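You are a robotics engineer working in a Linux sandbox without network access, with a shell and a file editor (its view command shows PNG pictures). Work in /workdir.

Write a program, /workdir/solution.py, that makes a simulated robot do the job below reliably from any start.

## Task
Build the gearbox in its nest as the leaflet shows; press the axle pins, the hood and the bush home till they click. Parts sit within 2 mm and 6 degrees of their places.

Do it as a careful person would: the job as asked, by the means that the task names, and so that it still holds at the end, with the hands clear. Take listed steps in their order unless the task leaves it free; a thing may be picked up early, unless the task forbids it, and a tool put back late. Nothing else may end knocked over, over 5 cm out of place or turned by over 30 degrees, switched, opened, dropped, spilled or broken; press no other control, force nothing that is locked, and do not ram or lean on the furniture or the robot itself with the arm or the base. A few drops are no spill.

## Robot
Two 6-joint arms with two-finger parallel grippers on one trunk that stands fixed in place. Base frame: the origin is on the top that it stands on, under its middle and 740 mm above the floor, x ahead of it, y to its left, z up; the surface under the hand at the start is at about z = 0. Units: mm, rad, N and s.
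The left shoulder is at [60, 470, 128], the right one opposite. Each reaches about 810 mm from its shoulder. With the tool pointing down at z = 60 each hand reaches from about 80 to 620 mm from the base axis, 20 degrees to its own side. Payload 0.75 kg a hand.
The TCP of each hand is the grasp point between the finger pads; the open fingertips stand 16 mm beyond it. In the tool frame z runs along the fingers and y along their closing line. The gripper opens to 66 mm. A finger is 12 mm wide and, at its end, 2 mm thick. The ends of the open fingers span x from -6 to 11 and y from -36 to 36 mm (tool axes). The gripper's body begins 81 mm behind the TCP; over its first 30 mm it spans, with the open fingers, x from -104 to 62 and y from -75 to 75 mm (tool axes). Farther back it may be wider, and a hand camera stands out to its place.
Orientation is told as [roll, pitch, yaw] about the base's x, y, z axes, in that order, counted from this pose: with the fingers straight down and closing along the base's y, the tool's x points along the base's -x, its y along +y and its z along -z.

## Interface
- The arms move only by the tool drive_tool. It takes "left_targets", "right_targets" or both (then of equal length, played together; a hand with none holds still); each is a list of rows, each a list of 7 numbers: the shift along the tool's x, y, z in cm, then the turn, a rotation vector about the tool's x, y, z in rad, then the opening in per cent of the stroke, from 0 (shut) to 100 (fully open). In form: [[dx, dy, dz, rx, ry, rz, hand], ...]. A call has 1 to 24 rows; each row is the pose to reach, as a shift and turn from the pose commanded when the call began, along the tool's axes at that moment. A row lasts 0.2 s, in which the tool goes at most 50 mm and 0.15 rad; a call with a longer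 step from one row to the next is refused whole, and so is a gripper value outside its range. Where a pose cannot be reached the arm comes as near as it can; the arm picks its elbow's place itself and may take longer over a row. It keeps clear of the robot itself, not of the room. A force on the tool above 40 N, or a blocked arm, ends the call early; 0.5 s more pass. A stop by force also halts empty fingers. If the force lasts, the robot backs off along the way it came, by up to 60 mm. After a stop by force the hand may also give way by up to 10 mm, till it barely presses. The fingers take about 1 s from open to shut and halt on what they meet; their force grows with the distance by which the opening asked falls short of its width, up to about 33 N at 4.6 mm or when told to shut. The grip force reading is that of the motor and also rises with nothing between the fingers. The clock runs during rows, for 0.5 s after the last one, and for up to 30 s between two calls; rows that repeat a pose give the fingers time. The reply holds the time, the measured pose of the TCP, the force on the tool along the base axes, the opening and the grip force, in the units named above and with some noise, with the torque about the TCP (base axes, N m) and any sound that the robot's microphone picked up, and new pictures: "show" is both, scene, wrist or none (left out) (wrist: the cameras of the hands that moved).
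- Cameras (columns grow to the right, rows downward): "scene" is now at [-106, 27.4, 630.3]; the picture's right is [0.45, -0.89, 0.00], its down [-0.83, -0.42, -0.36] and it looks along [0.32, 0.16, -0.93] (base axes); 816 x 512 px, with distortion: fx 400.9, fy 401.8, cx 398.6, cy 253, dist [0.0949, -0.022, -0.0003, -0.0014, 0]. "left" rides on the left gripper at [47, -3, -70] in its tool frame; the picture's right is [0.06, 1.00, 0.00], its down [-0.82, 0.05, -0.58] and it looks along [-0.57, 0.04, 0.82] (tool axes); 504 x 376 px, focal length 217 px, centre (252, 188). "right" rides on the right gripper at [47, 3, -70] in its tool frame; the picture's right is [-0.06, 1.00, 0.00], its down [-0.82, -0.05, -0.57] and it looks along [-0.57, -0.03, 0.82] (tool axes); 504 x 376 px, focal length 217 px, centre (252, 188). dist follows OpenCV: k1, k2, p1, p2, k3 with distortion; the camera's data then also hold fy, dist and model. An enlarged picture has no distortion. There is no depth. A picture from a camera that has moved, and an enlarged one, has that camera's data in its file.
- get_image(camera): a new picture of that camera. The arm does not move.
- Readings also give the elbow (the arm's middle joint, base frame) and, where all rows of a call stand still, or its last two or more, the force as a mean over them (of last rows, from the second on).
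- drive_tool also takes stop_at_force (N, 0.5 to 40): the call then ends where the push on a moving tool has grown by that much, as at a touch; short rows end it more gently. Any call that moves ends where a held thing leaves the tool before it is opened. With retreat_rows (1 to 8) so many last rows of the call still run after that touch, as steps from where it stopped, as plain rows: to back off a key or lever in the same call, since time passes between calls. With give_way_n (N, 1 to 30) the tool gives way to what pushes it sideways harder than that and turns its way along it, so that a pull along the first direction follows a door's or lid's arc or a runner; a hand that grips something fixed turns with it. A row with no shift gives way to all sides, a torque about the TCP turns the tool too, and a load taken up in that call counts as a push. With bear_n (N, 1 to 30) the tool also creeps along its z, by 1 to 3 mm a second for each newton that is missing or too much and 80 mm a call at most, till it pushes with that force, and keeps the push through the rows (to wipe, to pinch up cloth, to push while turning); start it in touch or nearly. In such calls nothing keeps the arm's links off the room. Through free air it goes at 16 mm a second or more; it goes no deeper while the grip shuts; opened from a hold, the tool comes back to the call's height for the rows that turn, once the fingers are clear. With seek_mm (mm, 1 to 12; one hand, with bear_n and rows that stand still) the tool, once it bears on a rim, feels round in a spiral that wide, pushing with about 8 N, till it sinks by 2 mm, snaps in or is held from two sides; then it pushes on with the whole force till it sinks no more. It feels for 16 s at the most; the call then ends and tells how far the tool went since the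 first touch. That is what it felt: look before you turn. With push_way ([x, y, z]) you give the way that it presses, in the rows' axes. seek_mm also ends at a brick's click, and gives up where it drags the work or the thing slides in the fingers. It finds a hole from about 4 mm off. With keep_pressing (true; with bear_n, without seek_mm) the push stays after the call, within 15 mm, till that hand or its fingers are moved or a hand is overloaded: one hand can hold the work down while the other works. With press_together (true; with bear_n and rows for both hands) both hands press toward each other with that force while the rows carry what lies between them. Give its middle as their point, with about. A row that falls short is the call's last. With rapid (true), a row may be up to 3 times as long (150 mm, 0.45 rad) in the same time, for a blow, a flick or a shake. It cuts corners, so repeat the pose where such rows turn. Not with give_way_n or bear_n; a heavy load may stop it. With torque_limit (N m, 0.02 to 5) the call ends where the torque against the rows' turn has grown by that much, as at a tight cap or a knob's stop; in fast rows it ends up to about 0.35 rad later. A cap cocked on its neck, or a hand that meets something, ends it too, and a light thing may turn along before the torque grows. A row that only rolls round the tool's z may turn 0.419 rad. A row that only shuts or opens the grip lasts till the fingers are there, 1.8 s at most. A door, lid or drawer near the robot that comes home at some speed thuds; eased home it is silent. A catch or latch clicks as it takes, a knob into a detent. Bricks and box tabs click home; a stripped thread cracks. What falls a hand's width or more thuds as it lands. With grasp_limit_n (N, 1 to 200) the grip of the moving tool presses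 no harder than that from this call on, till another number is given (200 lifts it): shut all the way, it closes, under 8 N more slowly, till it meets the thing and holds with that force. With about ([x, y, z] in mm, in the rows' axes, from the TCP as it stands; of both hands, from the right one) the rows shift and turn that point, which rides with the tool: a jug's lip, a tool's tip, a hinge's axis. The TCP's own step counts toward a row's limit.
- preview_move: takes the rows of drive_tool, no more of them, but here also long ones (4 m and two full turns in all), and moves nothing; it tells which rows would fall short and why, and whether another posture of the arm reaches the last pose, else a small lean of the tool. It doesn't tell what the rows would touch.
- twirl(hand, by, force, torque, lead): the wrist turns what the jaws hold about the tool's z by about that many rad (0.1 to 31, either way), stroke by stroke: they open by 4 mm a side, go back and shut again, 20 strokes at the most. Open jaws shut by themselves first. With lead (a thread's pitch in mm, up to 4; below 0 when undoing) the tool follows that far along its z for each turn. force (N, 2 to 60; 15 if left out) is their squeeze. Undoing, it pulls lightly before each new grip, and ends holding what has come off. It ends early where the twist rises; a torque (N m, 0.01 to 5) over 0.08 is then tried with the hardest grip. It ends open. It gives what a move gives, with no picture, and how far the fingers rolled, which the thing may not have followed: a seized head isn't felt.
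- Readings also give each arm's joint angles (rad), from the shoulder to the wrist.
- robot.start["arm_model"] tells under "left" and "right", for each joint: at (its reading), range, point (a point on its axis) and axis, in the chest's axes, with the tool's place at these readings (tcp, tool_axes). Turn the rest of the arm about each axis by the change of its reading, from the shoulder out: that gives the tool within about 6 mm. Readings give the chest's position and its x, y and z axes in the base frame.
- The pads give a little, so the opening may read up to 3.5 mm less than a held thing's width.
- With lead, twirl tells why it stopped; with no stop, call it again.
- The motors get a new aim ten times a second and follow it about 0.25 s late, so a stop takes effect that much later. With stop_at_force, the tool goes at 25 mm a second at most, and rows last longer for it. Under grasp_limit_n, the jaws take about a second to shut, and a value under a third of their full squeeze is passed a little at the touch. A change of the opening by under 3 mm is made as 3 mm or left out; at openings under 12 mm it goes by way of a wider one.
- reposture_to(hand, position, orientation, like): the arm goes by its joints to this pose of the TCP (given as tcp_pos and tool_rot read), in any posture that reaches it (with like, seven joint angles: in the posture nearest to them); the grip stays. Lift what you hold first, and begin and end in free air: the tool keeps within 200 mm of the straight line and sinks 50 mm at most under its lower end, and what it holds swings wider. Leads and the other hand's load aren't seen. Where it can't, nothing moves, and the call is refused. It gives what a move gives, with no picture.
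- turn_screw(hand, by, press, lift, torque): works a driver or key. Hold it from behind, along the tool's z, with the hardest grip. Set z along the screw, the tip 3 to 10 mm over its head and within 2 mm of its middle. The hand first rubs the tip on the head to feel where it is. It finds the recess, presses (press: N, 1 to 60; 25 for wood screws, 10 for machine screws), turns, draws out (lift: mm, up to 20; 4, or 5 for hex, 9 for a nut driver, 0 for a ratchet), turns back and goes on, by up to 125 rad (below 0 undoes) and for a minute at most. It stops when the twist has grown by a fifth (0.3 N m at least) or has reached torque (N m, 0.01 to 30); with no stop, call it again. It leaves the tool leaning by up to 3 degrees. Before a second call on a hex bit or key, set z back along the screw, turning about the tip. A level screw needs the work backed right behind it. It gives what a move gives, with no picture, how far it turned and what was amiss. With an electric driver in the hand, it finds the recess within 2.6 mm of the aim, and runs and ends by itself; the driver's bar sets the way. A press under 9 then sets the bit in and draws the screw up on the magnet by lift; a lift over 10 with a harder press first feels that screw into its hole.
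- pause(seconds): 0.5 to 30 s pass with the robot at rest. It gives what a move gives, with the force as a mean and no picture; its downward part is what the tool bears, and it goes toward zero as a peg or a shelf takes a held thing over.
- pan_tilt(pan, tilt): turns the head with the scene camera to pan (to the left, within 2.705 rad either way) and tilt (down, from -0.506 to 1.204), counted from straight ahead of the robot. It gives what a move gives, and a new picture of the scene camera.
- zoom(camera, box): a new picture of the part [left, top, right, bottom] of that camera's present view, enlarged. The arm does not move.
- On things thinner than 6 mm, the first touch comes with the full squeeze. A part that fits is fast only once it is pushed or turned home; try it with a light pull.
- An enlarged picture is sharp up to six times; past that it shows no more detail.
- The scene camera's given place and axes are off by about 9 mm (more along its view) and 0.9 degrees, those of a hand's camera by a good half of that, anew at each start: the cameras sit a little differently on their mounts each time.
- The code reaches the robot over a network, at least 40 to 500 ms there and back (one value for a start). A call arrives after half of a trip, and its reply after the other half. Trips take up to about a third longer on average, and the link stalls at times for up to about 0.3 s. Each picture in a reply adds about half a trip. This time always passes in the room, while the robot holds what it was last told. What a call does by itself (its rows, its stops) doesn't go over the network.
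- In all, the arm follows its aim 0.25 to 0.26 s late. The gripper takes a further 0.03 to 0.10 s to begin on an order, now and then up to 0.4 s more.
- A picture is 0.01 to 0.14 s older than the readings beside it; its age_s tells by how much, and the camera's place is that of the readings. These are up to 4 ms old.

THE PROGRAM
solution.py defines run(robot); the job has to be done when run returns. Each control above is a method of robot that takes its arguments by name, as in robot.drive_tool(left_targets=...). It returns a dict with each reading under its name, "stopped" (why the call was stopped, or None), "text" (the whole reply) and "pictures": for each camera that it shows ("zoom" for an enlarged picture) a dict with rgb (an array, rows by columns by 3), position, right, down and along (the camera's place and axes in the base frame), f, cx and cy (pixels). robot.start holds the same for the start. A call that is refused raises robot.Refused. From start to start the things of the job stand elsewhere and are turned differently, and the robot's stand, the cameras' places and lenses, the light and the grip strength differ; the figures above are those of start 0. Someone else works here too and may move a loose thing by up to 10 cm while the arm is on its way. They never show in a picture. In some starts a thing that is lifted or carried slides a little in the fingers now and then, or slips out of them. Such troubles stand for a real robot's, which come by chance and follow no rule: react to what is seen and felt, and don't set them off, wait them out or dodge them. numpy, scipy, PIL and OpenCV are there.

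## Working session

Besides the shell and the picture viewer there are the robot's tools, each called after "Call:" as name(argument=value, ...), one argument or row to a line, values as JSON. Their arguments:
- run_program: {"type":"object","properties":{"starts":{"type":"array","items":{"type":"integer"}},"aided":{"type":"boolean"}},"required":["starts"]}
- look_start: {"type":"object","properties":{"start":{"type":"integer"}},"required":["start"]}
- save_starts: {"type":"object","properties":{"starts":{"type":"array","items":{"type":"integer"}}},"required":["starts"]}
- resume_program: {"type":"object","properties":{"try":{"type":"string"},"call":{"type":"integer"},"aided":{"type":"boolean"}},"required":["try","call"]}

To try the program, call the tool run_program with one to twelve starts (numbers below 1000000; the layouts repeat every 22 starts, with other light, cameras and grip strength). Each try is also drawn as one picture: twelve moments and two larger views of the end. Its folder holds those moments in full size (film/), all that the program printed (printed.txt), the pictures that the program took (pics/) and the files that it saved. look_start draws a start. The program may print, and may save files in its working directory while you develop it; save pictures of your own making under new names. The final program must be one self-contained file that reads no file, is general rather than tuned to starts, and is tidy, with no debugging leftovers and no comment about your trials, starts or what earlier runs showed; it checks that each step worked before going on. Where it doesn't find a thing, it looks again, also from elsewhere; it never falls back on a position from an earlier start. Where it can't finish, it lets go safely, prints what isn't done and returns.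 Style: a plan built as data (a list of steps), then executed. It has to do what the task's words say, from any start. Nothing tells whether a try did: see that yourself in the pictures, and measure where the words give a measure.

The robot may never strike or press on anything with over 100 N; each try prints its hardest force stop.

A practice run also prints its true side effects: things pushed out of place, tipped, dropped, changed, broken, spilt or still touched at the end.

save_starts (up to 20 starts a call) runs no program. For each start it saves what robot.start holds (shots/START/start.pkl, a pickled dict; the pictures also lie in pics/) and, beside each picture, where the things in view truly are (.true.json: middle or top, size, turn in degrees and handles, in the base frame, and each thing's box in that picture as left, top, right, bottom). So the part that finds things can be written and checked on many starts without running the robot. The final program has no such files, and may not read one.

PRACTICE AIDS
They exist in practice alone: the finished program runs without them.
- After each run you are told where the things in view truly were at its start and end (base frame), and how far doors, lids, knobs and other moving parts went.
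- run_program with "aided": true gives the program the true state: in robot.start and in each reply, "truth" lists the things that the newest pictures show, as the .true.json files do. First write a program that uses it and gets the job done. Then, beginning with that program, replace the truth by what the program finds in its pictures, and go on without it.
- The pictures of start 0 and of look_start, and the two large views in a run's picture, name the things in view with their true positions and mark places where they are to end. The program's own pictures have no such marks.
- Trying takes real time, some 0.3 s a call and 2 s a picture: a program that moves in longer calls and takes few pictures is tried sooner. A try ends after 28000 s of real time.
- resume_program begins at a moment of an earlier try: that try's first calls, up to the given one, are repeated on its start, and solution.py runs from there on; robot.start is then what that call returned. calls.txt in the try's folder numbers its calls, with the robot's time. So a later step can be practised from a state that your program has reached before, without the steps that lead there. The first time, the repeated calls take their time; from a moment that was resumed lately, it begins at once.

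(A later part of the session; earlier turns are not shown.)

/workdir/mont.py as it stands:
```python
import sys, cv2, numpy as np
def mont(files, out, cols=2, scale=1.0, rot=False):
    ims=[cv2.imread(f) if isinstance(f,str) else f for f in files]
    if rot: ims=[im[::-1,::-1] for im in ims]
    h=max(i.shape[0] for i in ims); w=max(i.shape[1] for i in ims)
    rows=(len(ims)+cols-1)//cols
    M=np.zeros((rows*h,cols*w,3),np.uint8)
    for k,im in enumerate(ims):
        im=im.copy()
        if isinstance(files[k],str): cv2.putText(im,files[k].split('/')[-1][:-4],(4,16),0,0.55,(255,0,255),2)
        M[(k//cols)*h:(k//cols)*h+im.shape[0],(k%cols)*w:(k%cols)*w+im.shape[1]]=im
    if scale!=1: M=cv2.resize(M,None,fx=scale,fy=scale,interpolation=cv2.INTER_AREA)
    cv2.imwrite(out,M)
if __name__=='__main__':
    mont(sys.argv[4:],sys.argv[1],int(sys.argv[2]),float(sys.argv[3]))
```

```bash
cd /workdir; sed -n 250,396p src/i_job.py
```

```text
        if fit.score < 0.55 and not part.racked:
            starts = [where @ flat_pose(0, 0, 0, yaw) for yaw in phases(part.symmetry, 3)]
            fit = best_of([fit] + [refine_round(shape, part.symmetry, other.pose, views, prior) for other in spot(shape, starts, views[1], 12, prior)])
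        note("  again", fit.score, gap(fit.pose, where) * DEG, "pic", views[-1].n); mark("again", views, [("rack" if part.racked else part.name, fit.pose)])  #dev
        if fit.score < 0.3:
            part.pose, part.fell = None, part.pose[:3, 3]
            raise Setback("the %s has moved" % part.name)
        part.pose = fit.pose @ inv(where) @ part.pose
        self.rack = fit.pose if part.racked else self.rack

    def sight_load(self, hand, first=False):
        """Finds how the part sits in the fingers, where it may have slid or swung; returns the pictures."""
        part = hand.load
        views = hand.looks(carry(hand.grip @ hand.held, part.shape.middle * [1, 1, 0]), max(45, part.span - 7))
        grip = views[-1].grip
        if part.pin:
            prior = in_axes(grip, *np.array([0.6, 0.25, 0.25, 0.01, 0.02, 1e-4]) * (1 if first else 0.3))
            pitches, shifts, margin = np.arange(-6, 7) * 0.035, np.arange(-1.5, 6.1, 0.25)[:, None] * -UP, 0.12
        else:
            prior = in_axes(grip, 1.5, 0.4, 0.8, 0.015, 0.06, 0.1 if part.gear else 0.015 if part.symmetry else 1e-4)
            pitches, shifts, margin = np.linspace(-1, 1, 5) * min(0.2, 5 / part.shape.radius), lattice(grip[:3, [0, 2]].T, (7, 7), (0.4, 0.4)), 0.06
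        fit = refine_round(part.shape, part.symmetry * first, grip @ hand.held, views, prior)
        swung = [grip @ pose(-4 * UP, turn((0, pitch, 0))) @ pose(4 * UP) @ hand.held for pitch in pitches]
        slack, least = max(2, 0.5 * views[-1].f / norm(grip[:3, 3] - views[-1].frame[:3, 3])), fit.score + margin
        for start in sweep(part.shape, [t @ flat_pose(0, 0, 0, yaw) for t in swung for yaw in phases(part.symmetry, 3)], shifts, views[-1], slack):
            other = refine(part.shape, start, views, prior, 1.5)
            note("     other", other.score - least + margin, gap(inv(grip) @ other.pose, hand.held) * DEG) if part.pin else 0  #dev
            fit = other if other.score > max(least, fit.score) else fit
        note("  held", fit.score, fit.count, gap(inv(grip) @ fit.pose, hand.held) * DEG, "pic", views[-1].n); mark("held", views, [(part.name, fit.pose)])  #dev
        hand.held = inv(grip) @ fit.pose
        return views

    def sight_seat(self, hand, part):
        """How high over its seat a part stands, or None where it is not on its way into it."""
        seat = self.housing @ part.seat
        offset = (hand.grip @ hand.mount)[:3, 3] - seat[:3, 3]
        back = max(0.0, 0.5 * offset[2] - norm(offset[:2]))
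        grip = nudged(hand.grip, np.r_[back * unit(hand.grip[:2, 0]), 0, 0, 0, 0])
        if part.pin and self.room.clearance([grip], hand.opening)[0] > 8:
            hand.line(grip)
        views = hand.looks(carry(seat, part.shape.middle), part.span)
        housing = self.sight_assembly(views, [(part.shape, seat)])
        slack = 0.6 if part.long else 0.25
        prior = spread(slack, slack, 2, 0.015, 0.015, 0.1 if part.symmetry > 2 else 0.02)
        others, seat = [(self.assembly(True, part), housing)], housing @ part.seat
        fit = best_of(refine_round(part.shape, part.symmetry, raised(seat, z), views, prior, 1.5, others) for z in np.arange(0, min(part.entry + 2, 8), 1.5))
        miss = gap(fit.pose, seat)
        note("  seat", fit.score, fit.count, miss * DEG, "pic", views[-1].n); mark("seat", views, [(part.name, fit.pose), ("assembly", housing)])  #dev
        if fit.score < (0.5 if part.pin else 0.35) or norm(miss[:2]) > 2:
            return None
        if part.name == "housing":
            shift = np.clip(carry(inv(housing), fit.pose[:3, 3])[:2], -0.4, 0.4)
            self.housing = self.nest @ flat_pose(*shift, NEST_FLOOR, np.clip(miss[5], -0.006, 0.006))
        part.seat = part.seat @ flat_pose(0, 0, 0, miss[5] * (part.symmetry > 2))
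        return miss[2] + norm(miss[3:5]) * part.shape.radius * 0.5


def bare_places(views):
    """Places ahead of the robot where the top is bare, and those round them where it is not."""
    places = lattice(np.eye(3)[:2], (200, 380), (4, 4)) + [220, 0, 0]
    bare = np.min([view.lookup(cv2.blur(agreement(view, TABLE, 0.8, 0.15), (5, 5)), places) for view in views], 0) > 0.35
    return places[bare & (places[:, 0] > 150) & (places[:, 0] < 340) & (np.abs(places[:, 1]) < 280)][::3], places[~bare]


# ---------------------------------------------------------------- handling the parts

FORCES, PIN_GRIP, STEEP = (6, 11, 16, 21), 17, 0.75
PECKS = [(0, 0), (0, 0), (-0.8, 0), (0.8, 0), (0, 0), (0, 0.8), (0, -0.8), (-1.5, 0), (1.5, 0), (0, 0)]


class Job(Bench):
    def take(self, part, seat):
        """Picks a part up so that it can be put at a pose; returns the hand that holds it."""
        self.park()
        grasp = self.plan(part, seat)
        grasp.hand.jaws = grasp.opening
        self.travel(grasp.hand, cruising(part.pose @ grasp.pick))
        self.sight_part(grasp.hand, part)
        return self.grab(part, self.plan(part, seat, [grasp.hand]))

    def grab(self, part, grasp):
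        def pick(share):
            return part.pose @ pose(share * grasp.way) @ grasp.pick

        hand = grasp.hand
        hand.jaws = grasp.opening
        self.travel(hand, pick(1))
        self.sight_again(hand, part)
        hand.settle(pick(0.92), (1.5, 2.5, 0.03, 0.03))
        hand.line(pick(0.08), pace=5)
        hand.settle(pick(0), (1.0, 0.9, 0.03, 0.03), tries=4)
        if part.pin and not grasp.upright:
            hand.creep_to(pick(0)[2, 3] - 1.5, 1.5)
        miss = gap(inv(part.pose) @ hand.grip, grasp.pick)
        hand.set_jaws(0)
        note("  shut", hand.opening, grasp.width, miss * DEG)  #dev
        if not hand.fills(grasp.width):
            self.planner.misses.append(pick(0))
            hand.set_jaws(grasp.opening)
            hand.line(pick(1), pace=5)
            part.pose, part.fell = None, part.pose[:3, 3]
            raise Setback("the fingers missed the %s" % part.name)
        closing = grasp.hold[:3, 1]
        hand.held = inv(nudged(grasp.hold, np.r_[miss[:3] - closing * (closing @ miss[:3]), closing * (closing @ miss[3:])]))
        hand.load, hand.grasp = part, grasp
        if part.racked:
            part.racked, self.slots = False, self.slots[1:]
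        hand.line(nudged(hand.grip, np.r_[12 * (part.pose[:3, 2] if tilt_of(part.pose) < 0.3 else UP), 0, 0, 0]), pace=4)
        if part.pin and grasp.upright:
            hand.rise(10)
            self.sight_load(hand, True)
        return hand

    def plan(self, part, seat, hands=None):
        grasp = self.planner.choose(part, self.clutter(part), seat, hands)
        if grasp is None:
            raise Setback("no hand can take the %s as it lies" % part.name)
        note("  plan", grasp.hand.side, grasp.cost, "pitch", np.degrees(np.arcsin(np.clip(norm(grasp.hold[:2, 2]), 0, 1))), "shift", grasp.hold[:2, 3], "twist", np.degrees([twist(grasp.hand, part.pose @ grasp.pick), twist(grasp.hand, grasp.seat)]))  #dev
        return grasp

    def release(self, hand):
        part, where = hand.load, hand.grip @ hand.held
        hand.relax()
        hand.load, part.pose = None, where
        hand.set_jaws(min(STROKE, hand.grasp.width + (8 if part.click or part.long else 4)))
        if not hand.grasp.upright:
            hand.line(hand.grip @ pose(-20 * UP), pace=5)
        hand.rise(min(part.shape.high[2] - part.hold, 12) + 4, pace=5)
        hand.rise(22)

    def free_poses(self, part):
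        """Poses on the bare top from which a part is easily brought to its seat: two ahead, and two at each side."""
        (places, taken), yaw = self.bare, yaw_of(self.housing) + math.pi / 2
        others = cKDTree(np.vstack([taken, self.clutter(part).data])[:, :2])
        room = others.query((places[:, None] + carry(flat_pose(0, 0, 0, yaw), part.outline()))[..., :2])[0].min(1)
        wanted = np.array([(220, 30), (220, 150), (220, -100)]) * (1, np.sign(part.pose[1, 3]))
        costs = np.linalg.norm(places[:, :2] - wanted[:, None], axis=2) + 20 * np.maximum(30 - room, 0)
        return [flat_pose(*places[k], yaw + flip) for k in costs.argmin(1) for flip in (0, math.pi)]

    def set_aside(self, part):
        """Puts a part down on the bare top."""
        self.park()
        clutter, places = self.clutter(part), self.free_poses(part)
        grasps = [self.planner.choose(part, clutter, place) for place in places]
        hand = self.take(part, places[np.argmin([np.inf if grasp is None else grasp.cost + 3 * (k // 2) for k, grasp in enumerate(grasps)])])
        self.put_down(hand, hand.grasp.seat @ inv(hand.grasp.hold))
```

```bash
cd /workdir; sed -n 105,185p runs/041_start3/out.txt | cut -c1-190; echo ------; sed -n 155,200p runs/041_start15/out.txt | cut -c1-170 | grep -v TRUTH; sed -n 255,265p runs/041_start15/out.txt | cut -c1-260
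```

```text
  plan left 0.01 pitch 0.0 shift [0. 0.] twist [-6.91 -7.29]
  again 0.58 [ 0.02 -2.44  0.42 -0.99 -0.22 -0.49] pic 131
      settle [-0.13 -1.96  2.1  -0.48 -0.23 -0.21]
      settle [-0.25  0.65  0.2   0.19 -0.07  0.05]
      settle [-0.04 -1.46 -0.66 -0.48 -0.08  0.21]
      settle [-0.99 -0.89 -0.97 -0.35  0.04 -0.02]
      settle [-0.52 -1.48 -0.96 -0.53 -0.08  0.09]
      settle [-0.22 -0.64 -0.28 -0.27  0.05  0.11]
  shut 2.8 4.0 [ 0.24  0.54  0.28  0.22 -0.05 -0.11]
     other 0.28 [0.46 0.19 5.13 0.78 2.78 0.  ]
     other 0.3 [0.69 0.16 4.67 0.73 2.72 0.01]
     other 0.3 [1.03 0.12 3.95 0.68 2.51 0.02]
  held 0.75 77 [0.69 0.16 4.67 0.73 2.72 0.01] pic 133
     other -0.01 [-0.1   0.02  0.24  0.04  0.09 -0.  ]
     other -0.09 [-1.54  0.1   3.19  0.08 -4.39 -0.  ]
     other -0.22 [-0.27 -0.02  2.53 -0.02 -2.25  0.  ]
  held 0.71 82 [-0.    0.01 -0.    0.02 -0.02 -0.  ] pic 135
  asm 0.53 880 [-0.21 -0.31 -0.35 -0.08 -0.36 -0.04]
      settle [ 0.25 -3.52 -2.94 -2.05 -0.66 -0.01]
      settle [ 1.73  0.34  3.23 -0.15 -0.03  0.2 ]
      settle [ 1.69  0.31  1.86 -0.09 -0.05  0.21]
      settle [ 1.69  0.31 -3.64 -0.09 -0.05  0.02]
      settle [-0.39 -0.7  -2.45 -0.09 -0.06  0.03]
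      settle [-0.32 -0.44 -0.18  0.01 -0.04  0.05]
  asm 0.51 882 [ 0.02 -0.11 -0.34 -0.05 -0.35 -0.09]
      settle [-0.36 -0.13 -6.11  0.05 -0.03  0.02] 1
      settle [-0.19 -0.05 -5.68  0.04 -0.03  0.02] 1
      settle [-0.27  0.33 -5.47  0.12 -0.03  0.02] 1
      settle [-0.37  0.45 -4.27  0.21 -0.02  0.04] 1
      settle [-0.66  0.27 -4.16  0.1  -0.08  0.03] 1
      settle [-0.75  0.84 -3.96  0.3  -0.02  0.05] 1
      settle [-0.98  0.83 -3.68  0.22 -0.02  0.03] 1
      settle [-1.07  1.   -3.38  0.27 -0.01 -0.08] 1
      settle [-0.06 -0.54 -0.93  0.   -0.1  -0.09] 1
      settle [-0.15  0.52 -0.42  0.24 -0.04 -0.07] 1
      settle [-0.15  0.41 -0.42  0.24 -0.04 -0.07] 1
      settle [-0.16  0.42 -0.23  0.2  -0.03 -0.07] 1
  hover [ 0.17 -0.48  3.78 -0.23  0.03  0.07] entry 4.05 (0, 0)
      creep 2.93 0.21 [122.05   9.11]
      creep 2.72 2.8 [122.13  11.06]
  sunk [0.3  1.48 0.76 0.4  0.11 0.1 ] [-1.3  8.4  1.4]
      creep 3.5 0.04 [122.06  10.29]
  down [0.23 0.63 0.72 0.17 0.11 0.07] [-1.1  7.1  7.3]
  press 6 [ 0.05  0.32  0.16  0.23 -0.25 -0.  ] [-1.6  3.8 12.7]
  press 11 [-0.14  1.69 -1.3   0.4  -0.23 -0.02] [ 0.2 -6.4 21. ]
      settle [ 0.01 -2.46 -0.12 -0.53  0.23  0.01] 1
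      settle [-0.27 -0.42 -2.1  -0.5   0.33  0.1 ] 1
  press 16 [-0.04  3.41 -7.94  1.03 -0.3  -0.05] [ 0.9 -7.5 18.5]
  asm 0.55 894 [ 0.31  0.22 -0.29 -0.38 -0.16  0.01]
  seat 0.37 96 [-0.13  0.07  0.71  0.33 -1.71  0.1 ] pic 139
SETBACK the pin 1 is not in its seat
  specks [[122.0, 9.0, 10.0], [128.0, 14.0, 8.0], [129.0, 13.0, 8.0], [119.0, -7.0, 8.0], [118.0, -8.0, 8.0], [105.0, 5.0, 8.0], [129.0, -8.0, 8.0], [130.0, -9.0, 8.0], [136.0, 28.0, 8.0], [
  inspect pin 1 [122.37   9.     9.57] 0.46 [122.26  16.82  18.71] tilt 1.57 pic 159
  inspect pin 1 [119.15  -7.46   8.  ] 0.31 [103.92 -15.83  12.63] tilt 1.93 pic 161
  inspect pin 1 [104.76   5.32   8.  ] 0.62 [91.19 -5.92  4.68] tilt 86.82 pic 163
   FOUND 0.62 [91.19 -5.92  4.68] 86.82
   TRUTH axle pin [122.0, 8.0, 23.0] tilt 16
   TRUTH axle pin [99.0, 202.0, 17.0] tilt 0
   TRUTH axle pin [100.0, 237.0, 17.0] tilt 0
   TRUTH axle pin [122.0, 8.0, 23.0] tilt 16
   TRUTH axle pin [99.0, 202.0, 17.0] tilt 0
   TRUTH axle pin [100.0, 237.0, 17.0] tilt 0
SETBACK no hand can take the pin 1 as it lies
  specks [[91.0, -18.0, 4.0], [104.0, -21.0, 8.0], [104.0, -20.0, 8.0], [105.0, -6.0, 8.0], [90.0, -37.0, 8.0], [104.0, 6.0, 8.0], [119.0, -9.0, 8.0], [119.0, -8.0, 8.0], [118.0, -30.0, 8.0]
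  inspect pin 1 [ 91.19 -17.9    4.01] 0.5 [ 89.98 -36.11   1.48] tilt 90.04 pic 183
   FOUND 0.5 [ 89.98 -36.11   1.48] 90.04
   TRUTH axle pin [122.0, 8.0, 23.0] tilt 16
   TRUTH axle pin [99.0, 202.0, 17.0] tilt 0
   TRUTH axle pin [100.0, 237.0, 17.0] tilt 0
   TRUTH axle pin [122.0, 8.0, 23.0] tilt 16
   TRUTH axle pin [99.0, 202.0, 17.0] tilt 0
   TRUTH axle pin [100.0, 237.0, 17.0] tilt 0
SETBACK no hand can take the pin 1 as it lies
== end call 339 cpu 99.57
------
     other 0.03 [ 0.07 -0.01  0.54  0.08  0.75  0.  ]
     other -0.17 [-1.33  0.04  3.93 -0.18 -4.66  0.01]
     other -0.17 [-1.13  0.03  3.48 -0.75 -4.33  0.01]
  held 0.69 62 [ 0.23 -0.02  0.07  0.04  0.58  0.  ] pic 168
DROP pin 2 [140.73  47.93  74.38]
SETBACK the pin 2 slipped out of the fingers
  specks [[132.0, 23.0, 56.0], [130.0, 8.0, 8.0], [130.0, 5.0, 8.0], [129.0, 44.0, 8.0], [103.0, 39.0, 8.0], [103.0, 4.0, 8.0], [161.0, 46.0, 8.0], [159.0, -4.0, 8.0], [1
  inspect pin 2 [132.49  23.32  56.38] 0.16 [120.22  13.01  16.3 ] tilt 87.92 pic 190
  inspect pin 2 [129.82   7.85   8.  ] 0.59 [122.55   5.25  22.45] tilt 0.55 pic 192
  inspect pin 2 [129.28  43.55   8.  ] 0.37 [122.73  41.14  16.52] tilt 0.77 pic 194
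  inspect pin 2 [102.62  39.42   8.  ] 0.44 [103.95  31.3   25.69] tilt 0.31 pic 196
  inspect pin 2 [102.53   4.12   8.  ] 0.47 [103.78  -8.08  24.3 ] tilt 0.43 pic 198
  inspect pin 2 [161.34  46.49   8.  ] 0.38 [159.69  44.61  20.2 ] tilt 0.25 pic 200
  inspect pin 2 [158.82  -3.69   8.  ] 0.43 [157.57 -12.25  29.09] tilt 0.81 pic 202
  inspect pin 2 [143.07  63.92   8.  ] 0.27 [156.82  50.29  25.59] tilt 0.08 pic 204
  inspect pin 2 [174.95  21.41   8.  ] 0.52 [179.66  37.4    1.98] tilt 90.0 pic 206
   FOUND 0.52 [179.66  37.4    1.98] 90.0
UPEND pin 2 right 37.1 width 3.4 leans [  0.  -48.7] tilts [90.  41.3] [3. 0. 6.]
  again 0.68 [0.15 0.15 4.31 0.04 0.05 0.11] pic 208
      settle [-2.32 -0.55 11.98 -0.01  0.43  0.01]
      settle [-0.38 -0.17  8.77  0.04 -0.16 -0.28]
      settle [-0.9  -0.29  1.98 -0.08 -0.32 -0.  ]
      settle [-1.44  1.15 -3.73  0.13 -0.18  0.01]
      settle [-1.46  0.61 -3.73  0.02 -0.07  0.01]
      settle [-1.06 -0.5  -3.53 -0.23 -0.    0.12]
      settle [-1.09 -0.49 -3.54 -0.17  0.11  0.06]
      settle [-0.97 -0.45 -3.53 -0.06 -0.06 -0.22]
      creep 3.5 0.1 [180.97  32.91]
  shut 0.0 3.4 [-3.43 -1.16  1.35 -0.22 -0.44 -0.03]
SETBACK the fingers missed the pin 2
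  specks [[180.0, 26.0, 6.0], [164.0, 7.0, 8.0], [159.0, 42.0, 8.0], [173.0, -5.0, 8.0], [160.0, -5.0, 8.0], [130.0, 8.0, 8.0], [130.0, 6.0, 8.0], [141.0, 64.0, 8.0], [14
  inspect pin 2 [179.84  25.55   6.29] 0.41 [172.91  37.92  13.12] tilt 0.56 pic 230
  inspect pin 2 [164.5   7.    8. ] 0.37 [159.87  -4.12  23.36] tilt 1.37 pic 232
  inspect pin 2 [159.49  42.47   8.  ] 0.41 [158.15  54.75  30.34] tilt 0.99 pic 234
  inspect pin 2 [173.09  -5.12   8.  ] 0.31 [158.36  -2.86  17.66] tilt 1.03 pic 236
  inspect pin 2 [159.71  -5.05   8.  ] 0.4 [157.84  -3.83  30.07] tilt 1.26 pic 238
  inspect pin 2 [129.65   8.32   8.  ] 0.45 [122.66   6.26  20.89] tilt 0.42 pic 240
  inspect pin 2 [141.36  63.79   8.  ] 0.28 [156.02  52.91  27.37] tilt 0.85 pic 242
  inspect pin 2 [154.95  82.26   8.  ] 0.55 [157.8   98.65  15.34] tilt 0.33 pic 244
   FOUND 0.55 [157.8   98.65  15.34] 0.33
  held 0.72 68 [ 0.52  0.06  0.09 -0.2   0.6   0.  ] pic 259
DROP pin 3 [165.93 147.98  73.92]
SETBACK the pin 3 slipped out of the fingers
  specks [[144.0, 96.0, 57.0], [142.0, 68.0, 8.0], [143.0, 65.0, 8.0], [104.0, 86.0, 8.0], [159.0, 143.0, 8.0], [159.0, 143.0, 8.0], [88.0, 96.0, 8.0], [89.0, 83.0, 8.0], [87.0, 112.0, 8.0], [159.0, 38.0, 8.0], [89.0, 72.0, 8.0], [85.0, 110.0, 8.0], [102.0, 47
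  inspect pin 3 [143.81  96.02  56.55] 0.31 [157.71  83.58  19.67] tilt 1.03 pic 281
  inspect pin 3 [142.42  68.01   8.  ] 0.27 [157.01  65.12  26.11] tilt 1.79 pic 283
  inspect pin 3 [104.29  86.07   8.  ] 0.46 [104.13  71.68  23.73] tilt 0.12 pic 285
  inspect pin 3 [159.32 143.1    8.  ] 0.4 [167.75 142.18  -8.57] tilt 95.41 pic 287
  inspect pin 3 [88.39 96.19  8.  ] 0.53 [90.88 84.73 12.37] tilt 94.37 pic 289
   FOUND 0.53 [90.88 84.73 12.37] 94.37
   TRUTH axle pin [122.0, 5.0, 23.0] tilt 0
```

```bash
cd /workdir; cat src/c_search.py
```

```text
# ---------------------------------------------------------------- finding shapes by their colours

TABLE = np.array([80.0, 143.0, 110.0])
SHEEN = {BRASS: 1.0, STEEL: 0.55}


def balance(view):
    """The gains that undo a camera's brightness and colour cast, from the green top in its picture."""
    pixels = view.rgb[::4, ::4].reshape(-1, 3).astype(float)
    green = (pixels[:, 1] > 1.3 * pixels[:, 0]) & (pixels[:, 1] > 1.1 * pixels[:, 2]) & (pixels[:, 1] > 60)
    return TABLE / np.median(pixels[green], 0) if green.mean() > 0.03 else None


def agreement(view, colour, shade, hue):
    """How well each pixel agrees with a colour, from 0 to 1; shade and hue are the tolerances."""
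    ratio = np.log((view.rgb * view.gain + 15) / (np.array(colour) + 15)).astype(np.float32)
    bright = ratio.mean(2)
    return np.exp(-0.5 * (np.square(bright / shade) + np.square((ratio - bright[..., None]) / hue).sum(2)))


def likeness(view, colour, blur, known=False):
    """The blurred agreement with a colour, where the picture does not show the bare top nor, unless wanted, a known thing."""
    key = tuple(colour)
    if "bare" not in view.memo:
        view.memo["bare"] = agreement(view, TABLE, 0.3, 0.12)
    if key not in view.memo:
        view.memo[key] = agreement(view, colour, SHEEN.get(key, 0.4), 0.2) * (1 - view.memo["bare"])
    if (key, blur, known) not in view.memo:
        view.memo[key, blur, known] = cv2.GaussianBlur(view.memo[key] * (1 if known else 1 - view.known), (0, 0), blur)
    return view.memo[key, blur, known]


def discount(view, things):
    """Notes the pixels that show the strong colours which known things have there; returns the view."""
    for shape, where in things:
        wide = 2 * int(4 * view.f / norm(where[:3, 3] - view.frame[:3, 3])) + 1
        for colour in np.unique(shape.colours[np.ptp(shape.colours, axis=1) > 40], axis=0):
            mask = cv2.dilate(view.mask(carry(where, shape.quads[(shape.colours == colour).all(1)])), np.ones((wide, wide), np.uint8))
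            view.known = np.maximum(view.known, mask * np.minimum(1.5 * agreement(view, colour, 0.7, 0.25), 1))
    return view


def changes(view, before):
    """A copy of a picture in which all counts as known that an earlier one from the same place shows as well."""
    now, then = (np.log(cv2.blur(v.rgb, (3, 3)) * v.gain + 30).astype(np.float32) for v in (view, before))
    apart = np.min([np.abs(now - np.roll(then, shift, (0, 1))).max(2) for shift in lattice(np.eye(2), (2, 2), (2, 2)).astype(int)], 0)
    out = copy.copy(view)
    out.known, out.memo = np.exp(-np.square(np.square(apart / 0.12))), {}
    return out


def swatches(shape, sight=UP):
    """The shape seen from a direction, as (colour, points, weight) with the main colour first; and points just beside it."""
    key = tuple(np.round(4 * sight))
    if key not in shape.swatches:
        sight, step = unit(np.array(key)), shape.radius / 30
        places = lattice(np.linalg.svd(sight[None])[2][1:], (shape.radius + 8,) * 2, (step, step)) + shape.middle
        eye = shape.middle + 3000 * sight
        share, face = shape.hits(eye, places)
        points = (eye + (places - eye) * np.minimum(share, 1)[:, None])[face >= 0]
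        colours, kind, area = np.unique(shape.colours[face[face >= 0]], axis=0, return_inverse=True, return_counts=True)
        weights = np.sqrt(area) * (area > 0.03 * area.sum())
        weights /= weights.sum()
        mixed = np.random.RandomState(0).permutation
        groups = [(colours[k], mixed(points[kind.ravel() == k])[:int(10 + 60 * weights[k])], weights[k]) for k in np.argsort(-area)]
        apart = cKDTree(places[face >= 0]).query(places)[0]
        shape.swatches[key] = [group for group in groups if group[2]], mixed(places[(apart > 3) & (apart < 6)])[:40]
    return shape.swatches[key]


def colour_match(shape, where, view, shifts=np.zeros((1, 3)), slack=0.5, sight=None):
    """How well the picture has the shape's colours, for a pose moved by each of the shifts."""

    def found(colour, points, known=False):
        cells, shown = view.cells(carry(where, points)[None] + shifts[:, None])
        shown &= ~view.hidden[cells]
        return (likeness(view, colour, slack, known)[cells] * shown).sum(1) / (0.9 * shown.sum(1) + 0.1 * len(points))

    groups, beside = swatches(shape, unit(carry(inv(where), view.frame[:3, 3]) - shape.middle) if sight is None else sight)
    score = np.prod([(found(colour, points) + 0.03) ** weight for colour, points, weight in groups], 0)
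    return score * (1 - 0.9 * found(groups[0][0], beside, True))


def search(shape, symmetry, view, places, step, keep=5):
    """Poses among the places, at any yaw, where the picture has the shape's colours; the best first."""
    pixels, depth = view.project(places + shape.middle[2] * UP)
    shown = view.inside(pixels) & (depth > 20)
    if not shown.any():
        return []
    scale = view.f / np.median(depth[shown])
    places, box = places[shown], (int(shape.radius * scale * 1.6) + 1,) * 2
    for colour, _, weight in swatches(shape)[0]:
        places = places[view.lookup(cv2.blur(likeness(view, colour, 0.5), box), places + shape.middle[2] * UP) > 0.05 * weight ** 2]
    places = places[view.clear(places + shape.high[2] * UP)] if len(places) else places
    if len(places) == 0:
        return []
    turns = int(math.pi * shape.radius / step / symmetry) + 1 if symmetry in (1, 2) else 1
    yaws = np.arange(turns) * 2 * math.pi / max(symmetry, 1) / turns
    slack = round(max(0.5, 0.4 * step * scale), 1)
    scores = np.array([colour_match(shape, flat_pose(0, 0, 0, yaw), view, places, slack, UP) for yaw in yaws])
    found, score = [], scores.max(0)
    while len(found) < keep and score.max() > 0.05:
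        k = int(np.argmax(score))
        found.append(Fit(flat_pose(*places[k], yaws[np.argmax(scores[:, k])]), float(score[k])))
        score[np.linalg.norm(places - places[k], axis=1) < 0.8 * shape.radius] = -1
    return found


def phases(symmetry, count):
    """Turns that try out the places of a gear's teeth."""
    return np.arange(count) * 2 * math.pi / count / symmetry if symmetry > 2 else np.zeros(1)


def judged(shape, fit, view):
    """The fit with a score for both edges and colours."""
    out = Fit(fit.pose, fit.score * fit.count / (fit.count + 5) * math.sqrt(colour_match(shape, fit.pose, view)[0]), fit.count)
    out.edges = fit.score  #dev
    return out


def identify(shape, symmetry, view, places, keep=6):
    """The likeliest pose of the shape among the places, which lie no farther apart than its search step."""
    fits, step = [], search_step(shape)
    for rough in search(shape, symmetry, view, places, step, keep):
        near = view.around(carry(rough.pose, shape.middle), 2 * shape.radius + 8 * step)
        scale = view.f / norm(rough.pose[:3, 3] - view.frame[:3, 3])
        if symmetry in (1, 2):
            yaws = [flip * math.pi + k * step / shape.radius for k in range(-2, 3) for flip in range(3 - symmetry)]
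        else:
            yaws = phases(symmetry, 3)
        starts = [rough.pose @ flat_pose(0, 0, 0, yaw) for yaw in yaws]
        shifts = lattice(np.eye(3)[:2], (2 * step, 2 * step), (step / 3, step / 3))
        for start in sweep(shape, starts, shifts, near, max(2, 0.4 * step * scale)) + starts * (symmetry > 2):
            fits.append(judged(shape, refine(shape, start, [near], spread(9, 9, 6, 0.1, 0.1, 0.2), 0.8 * step, most=250), near))
    view.memo.clear()
    return best_of(fits)


def search_step(shape):
    return max(2.0, shape.radius / 12)


def spot(shape, starts, view, reach, prior, keep=4):
    """Fits of the shape to a near view, from the best of the starts, each moved about by up to reach mm."""
    scale = view.f / norm(starts[0][:3, 3] - view.frame[:3, 3])
    slack = min(5.0, max(2.0, reach * scale / 8))
    shifts = lattice(np.eye(3)[:2], (reach, reach), (0.6 * slack / scale,) * 2)
    return [refine(shape, start, [view], prior, max(2, 2 * slack / scale)) for start in sweep(shape, starts, shifts, view, slack, keep)]


def levelled(t):
    return flat_pose(*t[:3, 3], yaw_of(t))


def spot_loose(shape, symmetry, guess, view, reach):
    """Fits of a loose thing near a rough pose, whether it lies level or leans on something; the best first."""
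    yaws = np.arange(-2, 3) * 2.0 / shape.radius if symmetry in (1, 2) else phases(symmetry, 3)
    middle, lean, prior = carry(guess, shape.middle), min(0.33, 9 / shape.radius), spread(20, 20, 6, 0.1, 0.1, 0.2)
    level = [flat_pose(*middle[:2], z + shape.middle[2], yaw_of(guess)) for z in (1, 7, 13)]
    leaning = [pose(middle, guess[:3, :3])] + [nudged(level[1], np.r_[0, 0, 0, x, y, 0]) for x, y in circle(lean, sides=6)]
    fits, shifts = [], lattice(np.eye(3)[:2], (reach, reach), (0.7, 0.7))
    for group in (level, leaning):
        fits += spot(shape, [t @ pose(-shape.middle) @ flat_pose(0, 0, 0, yaw) for t in group for yaw in yaws], view, reach, prior)
    for start in (t @ pose(-shape.middle) for t in level + leaning if symmetry not in (1, 2)):
        shift = shifts[np.argmax(colour_match(shape, start, view, shifts, 1.5))]
        fits.append(refine_round(shape, symmetry, nudged(start, np.r_[shift, 0, 0, 0]), [view], prior, 1.5))
    return sorted((judged(shape, fit, view) for fit in fits), key=lambda fit: -fit.score)


def attitudes(shape, symmetry, step):
    """Turns, about step mm apart at the shape's ends, for all the ways that it may have fallen."""
    angle, out = min(step / shape.radius, step / 16), []
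    yaws = np.arange(0, 2 * math.pi / symmetry, angle) if symmetry in (1, 2) else [0]
    for tilt in np.linspace(0, math.pi, round(math.pi / angle) + 1):
        out += [turn((x, y, 0)) @ turn((0, 0, yaw)) for x, y in circle(tilt, sides=round(2 * math.pi * math.sin(tilt) / angle) + 1) for yaw in yaws]
    return [pose(rot=rot) @ pose(-shape.middle) for rot in out]


def colour_table(shape, turns, view, places, step):
    """The colour match for each of the turns with the shape's middle at each of the places."""
    line = view.frame[:3, 3] - places.mean(0)
    slack = round(max(0.5, 0.3 * step * view.f / norm(line)), 1)
    return np.array([colour_match(shape, t, view, places, slack, unit(line) @ t[:3, :3]) for t in turns])


def patches(shape, symmetry, view, places, keep):
    """Those of the places where the picture looks most like the shape, whichever way up it lies."""
    box = (int(0.6 * shape.radius * view.f / view.frame[2, 3]) + 1,) * 2
    colours = {tuple(swatches(shape, sight)[0][0][0]) for sight in (UP, -UP, np.eye(3)[1])}
    places = places[np.max([view.lookup(cv2.blur(likeness(view, colour, 0.5), box), places) for colour in colours], 0) > 0.12]
    places = places[view.clear(places)] if len(places) else places
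    score, found = colour_table(shape, attitudes(shape, symmetry, 11), view, places, shape.radius / 4).max(0) if len(places) else [0], []
    while len(found) < keep and max(score) > 0.1:
        found.append(places[np.argmax(score)])
        score[np.linalg.norm(places - found[-1], axis=1) < shape.radius] = 0
    return found


def spot_fallen(shape, symmetry, place, views):
    """The best fit of a shape that lies any way up with its middle near a place."""
    view, step = views[-1], max(1.2, shape.radius / 10)
    axes, turns = sight_axes(view, place), attitudes(shape, symmetry, 6)
    places, shifts = place + lattice(axes[:2], (8 * step,) * 2, (step, step)), lattice(axes[:2], (4, 4), (0.5, 0.5))
    table, prior = colour_table(shape, turns, view, places, step), spread(6, 6, 8, 0.25, 0.25, 0.25)
    ranks, found = np.argsort(-table.max(1)), []
    bands = np.digitize([tilt_of(turns[k]) for k in ranks], (0.1, 0.8, 1.57, 2.35, 3.0))
    for band in np.unique(bands):
        starts = [pose(places[np.argmax(table[k])]) @ turns[k] for k in ranks[bands == band][:8]]
        starts += sweep(shape, [nudged(start, np.r_[depth * axes[2], 0, 0, 0]) for start in starts for depth in (0, 8)], shifts, view, 4)
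        fit = best_of(judged(shape, refine(shape, start, [view], prior, 3, most=200), view) for start in starts)
        for depth in (-5, 0, 5):
            start = nudged(fit.pose, np.r_[depth * axes[2], 0, 0, 0])
            fit = best_of([fit, judged(shape, refine_round(shape, symmetry, start, views, prior, 2), view)])
        sunk = max(0.0, -carry(fit.pose, shape.cloud())[:, 2].min() - 3)
        found.append(Fit(fit.pose, fit.score * (plainness(shape, fit.pose, view) / 0.85) ** 2 / (1 + sunk / 15)))
    note("      bands", [(round(np.degrees(tilt_of(f.pose))), round(float(f.score), 2)) for f in found])  #dev
    return best_of(found)


def specks(view, before):
    """The places of small things that a picture shows, and an earlier one from the same place does not."""
    marks = cv2.dilate((changes(view, before).known < 0.5).astype(np.uint8), np.ones((7, 7), np.uint8))
    _, _, sizes, middles = cv2.connectedComponentsWithStats(marks)
    rays = np.c_[(middles - [view.cx, view.cy]) / view.f, np.ones(len(middles))] @ view.frame[:3, :3].T
    places = view.frame[:3, 3] + rays * ((8 - view.frame[2, 3]) / rays[:, 2:])
    return list(places[(sizes[:, cv2.CC_STAT_AREA] > 70) & (sizes[:, 2:4].max(1) < 70)])


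def spot_pin(place, views, others):
    """The best fit of a loose pin that stands or lies near a place; edges that run on past its ends count against it."""
    fits, shifts = [], lattice(np.eye(3)[:2], (16, 16), (0.5, 0.5))
    standing = [pose((*place[:2], z)) for z in (0, 5, 10)]
    lying = [flat_pose(*place[:2], z, yaw) @ pose(rot=turn((0, math.pi / 2, 0))) @ pose(-PIN.middle) for z in (2, 12) for yaw in np.arange(36) * math.pi / 36]
    for starts, slant in ((standing, 0.02), (lying, 0.08)):
        for start in sweep(PIN, starts, shifts, views[-1], 4, 8):
            fit = refine(PIN, start, views, spread(6, 6, 6, slant, slant, 0.2), 1.5, others)
            beyond = min(refine(PIN, fit.pose @ pose(way * 26 * UP), views, spread(*[1e-3] * 6), 0.3, others).score for way in (1, -1))
            fits.append(Fit(fit.pose, (fit.score - 0.7 * beyond) * fit.count / (fit.count + 20), fit.count))
    return best_of(fits)


def refine_about(shape, start, views, prior, reach, others):
    """As refine, but where enough shows, also from beside the start, since edges that run side by side mislead."""
    fits = [refine(shape, start, views, prior, reach, others)]
    if fits[0].count > 200:
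        fits += [refine(shape, start @ pose((x, y, 0)), views, prior, reach, others, start) for x, y in circle(reach, sides=5)]
    return max(fits, key=lambda fit: fit.score - 0.008 * norm(gap(fit.pose, start)[:3]) ** 2)


def refine_round(shape, symmetry, start, views, prior, reach=1.5, others=()):
    """As refine, but also tries out the places of a gear's teeth."""
    return best_of(refine(shape, start @ flat_pose(0, 0, 0, yaw), views, prior, reach, others) for yaw in phases(symmetry, 4))
```

```bash
cd /workdir; cat src/b_fit.py; cat exp/pindrop.py exp/drop.py /tmp/cfg.py; cat exp/show.py
```

```text
# ---------------------------------------------------------------- fitting shapes to pictures


def edge_points(shape, where, view, pitch=5.0, others=(), most=500):
    """Points along the shape's edges that the view should show: (edge, share along it)."""
    eye = carry(inv(where), view.frame[:3, 3])
    sight = unit(eye - (shape.a + shape.b) / 2)
    f1, f2 = (sight * shape.n1).sum(1) > 0.02, (sight * shape.n2).sum(1) > 0.02
    edges = np.flatnonzero((f1 ^ f2) | (shape.sharp & f1 & f2))
    (pa, da), (pb, db) = view.project(carry(where, shape.a[edges])), view.project(carry(where, shape.b[edges]))
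    size = np.array([view.width, view.height])
    shown = (np.minimum(da, db) > 5) & (np.maximum(pa, pb) > 0).all(1) & (np.minimum(pa, pb) < size).all(1)
    edges, lengths = edges[shown], np.minimum(np.linalg.norm(pa - pb, axis=1)[shown], 3000.0)
    if len(edges) == 0:
        return edges, np.zeros(0)
    ends = np.cumsum(lengths)
    marks = np.arange(pitch / 2, ends[-1], pitch)
    k = np.searchsorted(ends, marks)
    edge, share = edges[k], 1 - (ends[k] - marks) / lengths[k]
    points = shape.a[edge] + share[:, None] * (shape.b[edge] - shape.a[edge])
    keep = np.flatnonzero(view.inside(view.project(carry(where, points))[0]))
    keep = keep[np.linspace(0, len(keep) - 1, min(len(keep), 2 * most)).astype(int)]
    keep = keep[view.clear(carry(where, points[keep]), [(shape, where)] + list(others))]
    keep = keep[np.linspace(0, len(keep) - 1, min(len(keep), most)).astype(int)]
    return edge[keep], share[keep]


class Probe:
    """Brightness and colour steps found across the expected edges of a shape in one view."""

    def __init__(self, shape, where, view, reach, others=(), pitch=4.0, most=500):
        self.view = view
        self.edge, self.share = edge_points(shape, where, view, pitch, others, most)
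        self.count = len(self.edge)
        if self.count == 0:
            return
        run = shape.b[self.edge] - shape.a[self.edge]
        self.points = shape.a[self.edge] + self.share[:, None] * run
        self.pixels = view.project(carry(where, self.points))[0]
        along = unit(view.project(carry(where, self.points + 0.05 * unit(run)))[0] - self.pixels)
        self.across = np.c_[-along[:, 1], along[:, 0]]
        step = max(1.0, reach / 16)
        offsets = np.arange(-int(reach / step) - 4, int(reach / step) + 5) * step
        side = np.arange(-2, 3) * (1.5 if view.f > 600 else 1.0) * step
        grid = (self.pixels[:, None, None] + offsets[None, :, None, None] * self.across[:, None, None]
                + side[None, None, :, None] * along[:, None, None])
        profile = view.sample(grid, 0 if step < 1.5 else round(step * 0.6, 1)).mean(2)
        slope = (profile[:, 3:-1] - profile[:, 1:-3]) * 0.3 + (profile[:, 4:] - profile[:, :-4]) * 0.1
        slope = np.sqrt(np.square(slope).mean(2))
        level = cv2.blur(profile.mean(2), (5, 1))[:, 2:-2]
        left, mid, right = slope[:, :-2], slope[:, 1:-1], slope[:, 2:]
        floor = 0.5 + 0.012 * level[:, 1:-1] + 1.5 * np.percentile(slope, 25)
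        weight = np.where((mid > left) & (mid >= right), 1 / (1 + (floor / np.maximum(mid, 1e-6)) ** 3), 0)
        offset = offsets[3:-3] + step * 0.5 * (left - right) / np.minimum(left - 2 * mid + right, -1e-6)
        best = np.argsort(-weight, 1)[:, :8]
        self.weight, self.offset = np.take_along_axis(weight, best, 1), np.take_along_axis(offset, best, 1)
        self.offset[self.weight == 0] = 1e3

    def match(self, where, sigma):
        """Weights, misses in pixels and their derivatives by a nudge of the pose."""
        view = self.view
        points = carry(where, self.points)
        pixels, depth = view.project(points)
        miss = self.offset - ((pixels - self.pixels) * self.across).sum(1)[:, None]
        like = self.weight * np.exp(-0.5 * np.square(miss / sigma))
        total = like.sum(1)
        mean = (like * miss).sum(1) / np.maximum(total, 1e-9)
        centred = (pixels + 0.5 - [view.cx, view.cy]) / view.f
        by_point = np.c_[self.across, -(self.across * centred).sum(1)] * (view.f / np.maximum(depth, 5))[:, None]
        by_point = by_point @ view.frame[:3, :3].T
        return total / (total + 0.15), mean, np.c_[by_point, np.cross(points - where[:3, 3], by_point)], like.max(1)


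class Fit:
    def __init__(self, where, score=0.0, count=0):
        self.pose, self.score, self.count = where, score, count


def best_of(fits):
    return max(fits, key=lambda fit: fit.score, default=Fit(np.eye(4)))


def refine(shape, start, views, prior, reach=3.0, others=(), anchor=None, most=500):
    """The pose near start that best lays the shape's edges on the views; reach is how far off they may be, in mm."""
    where, anchor = start, start if anchor is None else anchor
    scales = [v.f / max(norm(carry(start, shape.middle) - v.frame[:3, 3]), 40.0) for v in views]
    finest = [1.0 if v.f > 600 else 0.7 for v in views]
    width = reach / 2
    while True:
        last = all(width * s <= 1.3 * f for s, f in zip(scales, finest))
        probes = [Probe(shape, where, v, max(3 * width * s, 4), others, most=most) for v, s in zip(views, scales)]
        if sum(p.count for p in probes) < 8:
            return Fit(where)
        for shrink in (1.0, 1.0, 0.8, 0.8, 0.6, 0.6, 0.5):
            info, push, score = np.zeros((6, 6)), np.zeros(6), 0.0
            for probe, scale, fine in zip(probes, scales, finest):
                if probe.count:
                    sigma = max(width * scale * shrink, fine)
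                    weight, miss, jac, best = probe.match(where, sigma)
                    weight = weight / sigma ** 2 / max(2.0, probe.count / 60)
                    info += jac.T @ (jac * weight[:, None])
                    push += jac.T @ (weight * miss)
                    score += best.sum()
            where = nudged(where, np.linalg.solve(info + prior, push + prior @ gap(anchor, where)))
        if last:
            count = sum(p.count for p in probes)
            return Fit(where, score / count, count)
        width *= 0.42


def steps_in(image):
    """How surely each pixel lies on an edge, from 0 to 1, and the angle across that edge."""
    image = cv2.GaussianBlur(image, (0, 0), 0.9)
    gx, gy = cv2.Sobel(image, cv2.CV_32F, 1, 0, scale=0.125), cv2.Sobel(image, cv2.CV_32F, 0, 1, scale=0.125)
    xx, yy, xy = (gx * gx).mean(2), (gy * gy).mean(2), (gx * gy).mean(2)
    floor = 0.6 + 0.025 * image.mean(2) + 2 * np.percentile(np.sqrt(xx + yy), 25)
    return (xx + yy) / (xx + yy + floor ** 2), 0.5 * np.arctan2(2 * xy, xx - yy)


def plainness(shape, where, view):
    """How free of edges the picture is where the shape has none, from 0 to 1."""
    if "steps" not in view.memo:
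        view.memo["steps"] = steps_in(view.rgb.astype(np.float32))[0]
    edge, share = edge_points(shape, where, view, 3, most=1500)
    busy = view.mask(carry(where, shape.rough)) | view.hidden
    busy[view.cells(carry(where, shape.a[edge] + share[:, None] * (shape.b - shape.a)[edge]))[0]] = 1
    plain = view.mask(carry(where, shape.quads)) > cv2.dilate(busy, np.ones((9, 9), np.uint8))
    return 1 - (view.memo["steps"][plain].sum() + 100) / (plain.sum() + 300)


def edge_maps(view, slack):
    """For eight directions, how near each pixel is to an edge of that direction; with the maps' scale."""
    key = ("edges", round(slack))
    if key not in view.memo:
        scale = min(1.0, 3.0 / max(key[1], 1))
        image = cv2.resize(view.rgb.astype(np.float32), None, fx=max(scale, 0.5), fy=max(scale, 0.5), interpolation=cv2.INTER_AREA)
        strength, angle = steps_in(image)
        wide = max(1, round(key[1] * max(scale, 0.5)))
        kernel = cv2.getStructuringElement(cv2.MORPH_ELLIPSE, (2 * wide - 1, 2 * wide - 1))
        maps = [cv2.dilate(strength * np.cos(angle - k * math.pi / 8) ** 16, kernel) for k in range(8)]
        maps = np.array([cv2.GaussianBlur(m, (0, 0), 0.6 * wide) for m in maps])
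        maps -= 0.5 * maps.mean(0)
        view.memo[key] = (np.pad(maps, ((0, 0), (1, 1), (1, 1))), max(scale, 0.5))
    return view.memo[key]


def sweep(shape, starts, shifts, view, slack, keep=3):
    """The best few of all the poses in starts, each moved by each of the shifts; slack in pixels."""
    maps, scale = edge_maps(view, slack)
    found = []
    for start in starts:
        edge, share = edge_points(shape, start, view, most=160)
        if len(edge) < 8:
            continue
        run = (shape.b[edge] - shape.a[edge]) @ start[:3, :3].T
        points = carry(start, shape.a[edge]) + share[:, None] * run
        along = view.project(points + 0.05 * unit(run))[0] - view.project(points)[0]
        way = np.round(np.arctan2(along[:, 0], -along[:, 1]) * 8 / math.pi).astype(int) % 8
        pixels = (view.project(points[None] + shifts[:, None])[0] + 0.5) * scale + 1
        u = np.clip(pixels[..., 0], 0, maps.shape[2] - 1).astype(int)
        v = np.clip(pixels[..., 1], 0, maps.shape[1] - 1).astype(int)
        score = maps[way, v, u].mean(1)
        for _ in range(keep):
            k = int(np.argmax(score))
            found.append((float(score[k]), nudged(start, np.r_[shifts[k], 0, 0, 0])))
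            score[np.abs(pixels[:, ::20] - pixels[k, ::20]).max((1, 2)) < 2.5 * slack * scale] = -1
    found.sort(key=lambda item: -item[0])
    return [where for _, where in found[:keep]]


def lattice(axes, reaches, steps):
    """Shifts along the given axes, out to each reach in the given steps."""
    ticks = [np.arange(-round(r / s), round(r / s) + 1) * s for r, s in zip(reaches, steps)]
    return np.stack(np.meshgrid(*ticks), -1).reshape(-1, len(ticks)) @ np.asarray(axes, float)


def sight_axes(view, point):
    """Two axes across the line of sight to a point, and one along it."""
    along = unit(point - view.frame[:3, 3])
    right = unit(np.cross(view.frame[:3, 1], along))
    return np.array([right, np.cross(along, right), along])

PLAN[:] = PLAN[:8] + PLAN[-1:]
_tp=Bench.track_pin
def _track(self,part):
    f=_tp(self,part)
    say('   FOUND',f.score,carry(f.pose,PIN.middle),np.degrees(tilt_of(f.pose)))
    if 'truth' in self.robot.start:
        for cam in ('scene','left'):
          for t in self.robot.robot.get_image(camera=cam).get('truth',[]):
            if 'axle' in t['name']: say('   TRUTH',t['name'],t['centre'],'tilt',t.get('tilt'))
    return f
Bench.track_pin=_track
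ATTEMPTS=4

# dev: drops parts on purpose
_rs=None; WANT=None
_trav=Bench.travel
def _drop_travel(self,hand,goal):
    global _rs,WANT
    if _rs is None:
        _rs=np.random.RandomState(int(abs(self.robot.start['right_tcp_pos'][0]*1000+self.robot.start['left_tcp_pos'][1]*10))%99991+SEED)
        WANT=list(_rs.choice(POOL,COUNT,replace=False)); say('WILL DROP',WANT)
    part=hand.load
    if part is not None and part.name in WANT and hand.grasp.upright:
        WANT.remove(part.name)
        load=hand.burden(); start,above=cruising(hand.grip,load),cruising(goal,load)
        route=self.room.route(hand,start,above,hand.opening,load); k=int(len(route)*_rs.uniform(*SHARE))+1
        path=hand.angles_along(steps(hand.grip,start,14)+route[:k+2]); self.views=[]
        say('DROP',part.name,route[k-1][:3,3])
        if len(path)>3: hand.follow(path[:-3])
        hand.jaws=min(66,hand.grasp.width+12)
        hand.follow(path[-3:])
    return _trav(self,hand,goal)
Bench.travel=_drop_travel
_insp=Bench.inspect
def _inspect(self,part,place):
    f=_insp(self,part,place)
    if 'truth' in self.robot.start:
        for t in self.robot.robot.get_image(camera='scene').get('truth',[]):
            if part.name.split()[0] in t['name'] and 'parts board' not in t['name']: say('   TRUTH',t['name'],t['centre'],'tilt',t.get('tilt'))
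    return f
Bench.inspect=_inspect
SEED=0; COUNT=3; SHARE=(0.1,0.95); POOL=['pin 1','pin 2','pin 3']
from dev import *
# usage: show.py run n1 n2 ...  (prefix o = with overlay of the fit that used it)
d=glob.glob('runs/*'+sys.argv[1])[-1] if not sys.argv[1].startswith('runs') else sys.argv[1]
d=sorted(glob.glob('runs/*'+sys.argv[1]))[-1]
P=pickle.load(open(d+'/pics.pkl','rb')); F=pickle.load(open(d+'/fits.pkl','rb')); parts=make_parts()
SH={n:p.shape for n,p in parts.items()}; SH.update(nest=NEST,rack=RACK,assembly=parts['housing'].shape)
ims=[]
for a in sys.argv[2:]:
    n=int(a.lstrip('o')); v=pic(d,n); items=[]
    if a[0]=='o':
        for f in F:
            if n in [k for k,_ in f['views']]: items=[(SH[k],T) for k,T in f['items']]
    im=overlay(v,items,1,0.65,pitch=4)
    if im.shape[1]>600: im=cv2.resize(im,None,fx=504/im.shape[1],fy=504/im.shape[1],interpolation=cv2.INTER_AREA)
    cv2.putText(im,a,(4,16),0,0.55,(255,0,255),2); ims.append(im)
mont(ims,'v/a.png',3 if len(ims)>4 else 2)
```

```bash
cd /workdir; ./r exp/show.py 041_start15 o287 o289 o206 o208 o244 o198; cat dev.py | head -60
```

```text
import sys, glob, pickle, json, os, time
sys.path.insert(0,'/workdir/exp')
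note=mark=note_view=lambda *a:None
DEG=__import__("numpy").array([1,1,1,57.3,57.3,57.3])
for _f in sorted(glob.glob('/workdir/src/*.py')):
    exec(compile(open(_f).read(),_f,'exec'))
from mont import mont
from plot import plot
np.set_printoptions(suppress=True,precision=2,linewidth=170)
def load_pics(d):
    P=pickle.load(open(d+'/pics.pkl','rb'))
    for p in P:
        if os.path.exists(d+'/'+p['file']): p['view']=View(dict(p['meta'],rgb=cv2.imread(d+'/'+p['file'])[:,:,::-1]))
    return P
def pic(d,n):
    p=pickle.load(open(d+'/pics.pkl','rb'))[n]; v=View(dict(p['meta'],rgb=cv2.imread(d+'/'+p['file'])[:,:,::-1])); v.frame=p['frame']; v.gain=p['gain']; v.grip=p['grip']; v.pan=p['pan']
    if p['grip'] is not None: v.covers=[(MAST,np.eye(4))]; v.cover(finger_shape(p['opening']+0.6,70),v.grip)
    return v
def load_pic(f):
    m=json.load(open(f[:-4]+'.json')); return View(dict(m,rgb=cv2.imread(f)[:,:,::-1]))
def overlay(view,items,scale=1,gamma=1,crop=None,col=((0,0,255),(0,255,255),(255,0,255),(255,255,0)),pitch=3):
    im=view.rgb[:,:,::-1]
    if gamma!=1: im=(255*(im/255.)**gamma).astype(np.uint8)
    im=cv2.resize(im,None,fx=scale,fy=scale,interpolation=cv2.INTER_CUBIC)
    for k,(sh,T) in enumerate(items):
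        e,s=edge_points(sh,T,view,pitch/scale*2,[i for j,i in enumerate(items) if j!=k],most=3000)
        if len(e)==0: continue
        px=view.project(carry(T,sh.a[e]+s[:,None]*(sh.b[e]-sh.a[e])))[0]
        for p in (px+0.5)*scale-0.5: cv2.circle(im,(int(round(p[0]*16)),int(round(p[1]*16))),10,col[k%len(col)],-1,cv2.LINE_AA,4)
    if crop: im=im[int(crop[1]*scale):int(crop[3]*scale),int(crop[0]*scale):int(crop[2]*scale)]
    return im
def grid(view,crop,scale=4,gamma=1,step=20):
    im=view.rgb[crop[1]:crop[3],crop[0]:crop[2],::-1]
    if gamma!=1: im=(255*(im/255.)**gamma).astype(np.uint8)
    im=cv2.resize(im,None,fx=scale,fy=scale,interpolation=cv2.INTER_CUBIC)
    for u in range((crop[0]//step+1)*step,crop[2],step):
        x=int((u-crop[0]+.5)*scale); cv2.line(im,(x,0),(x,8),(0,0,255)); cv2.putText(im,str(u),(x-12,20),0,0.4,(0,0,255))
    for u in range((crop[1]//step+1)*step,crop[3],step):
        x=int((u-crop[1]+.5)*scale); cv2.line(im,(0,x),(8,x),(0,0,255)); cv2.putText(im,str(u),(10,x+4),0,0.4,(0,0,255))
    return im
def bundle(build,par,free,obs,rounds=(3,2,1.2,0.8,0.8),verbose=True,others=lambda o:()):
    """obs: list of dict(views=[..], T=pose). Fits shape parameters and every pose."""
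    par=dict(par)
    for sig in rounds:
        cache={}
        def get(kw):
            key=tuple(sorted(kw.items()))
            if key not in cache:
                sh=build(**par,**kw); ds=[]
                for k in free:
                    q=dict(par); q[k]+=1e-3; s2=build(**q,**kw); ds.append(((s2.a-sh.a)/1e-3,(s2.b-sh.b)/1e-3))
                cache[key]=sh,ds
            return cache[key]
        n=len(free); H=np.eye(n)*0.5; g=np.zeros(n); keep=[]; sc=[]
        for o in obs:
            Hp=spread(50,50,50,.3,.3,.3); gp=np.zeros(6)
            if 'prior' in o: Hp=o['prior'].copy(); gp=Hp@gap(o['T0'],o['T'])
            B=np.zeros((6,n)); tot=0;cnt=0
            for v in o['views']:
                sh,ds=get(getattr(v,'kw',{}))
```

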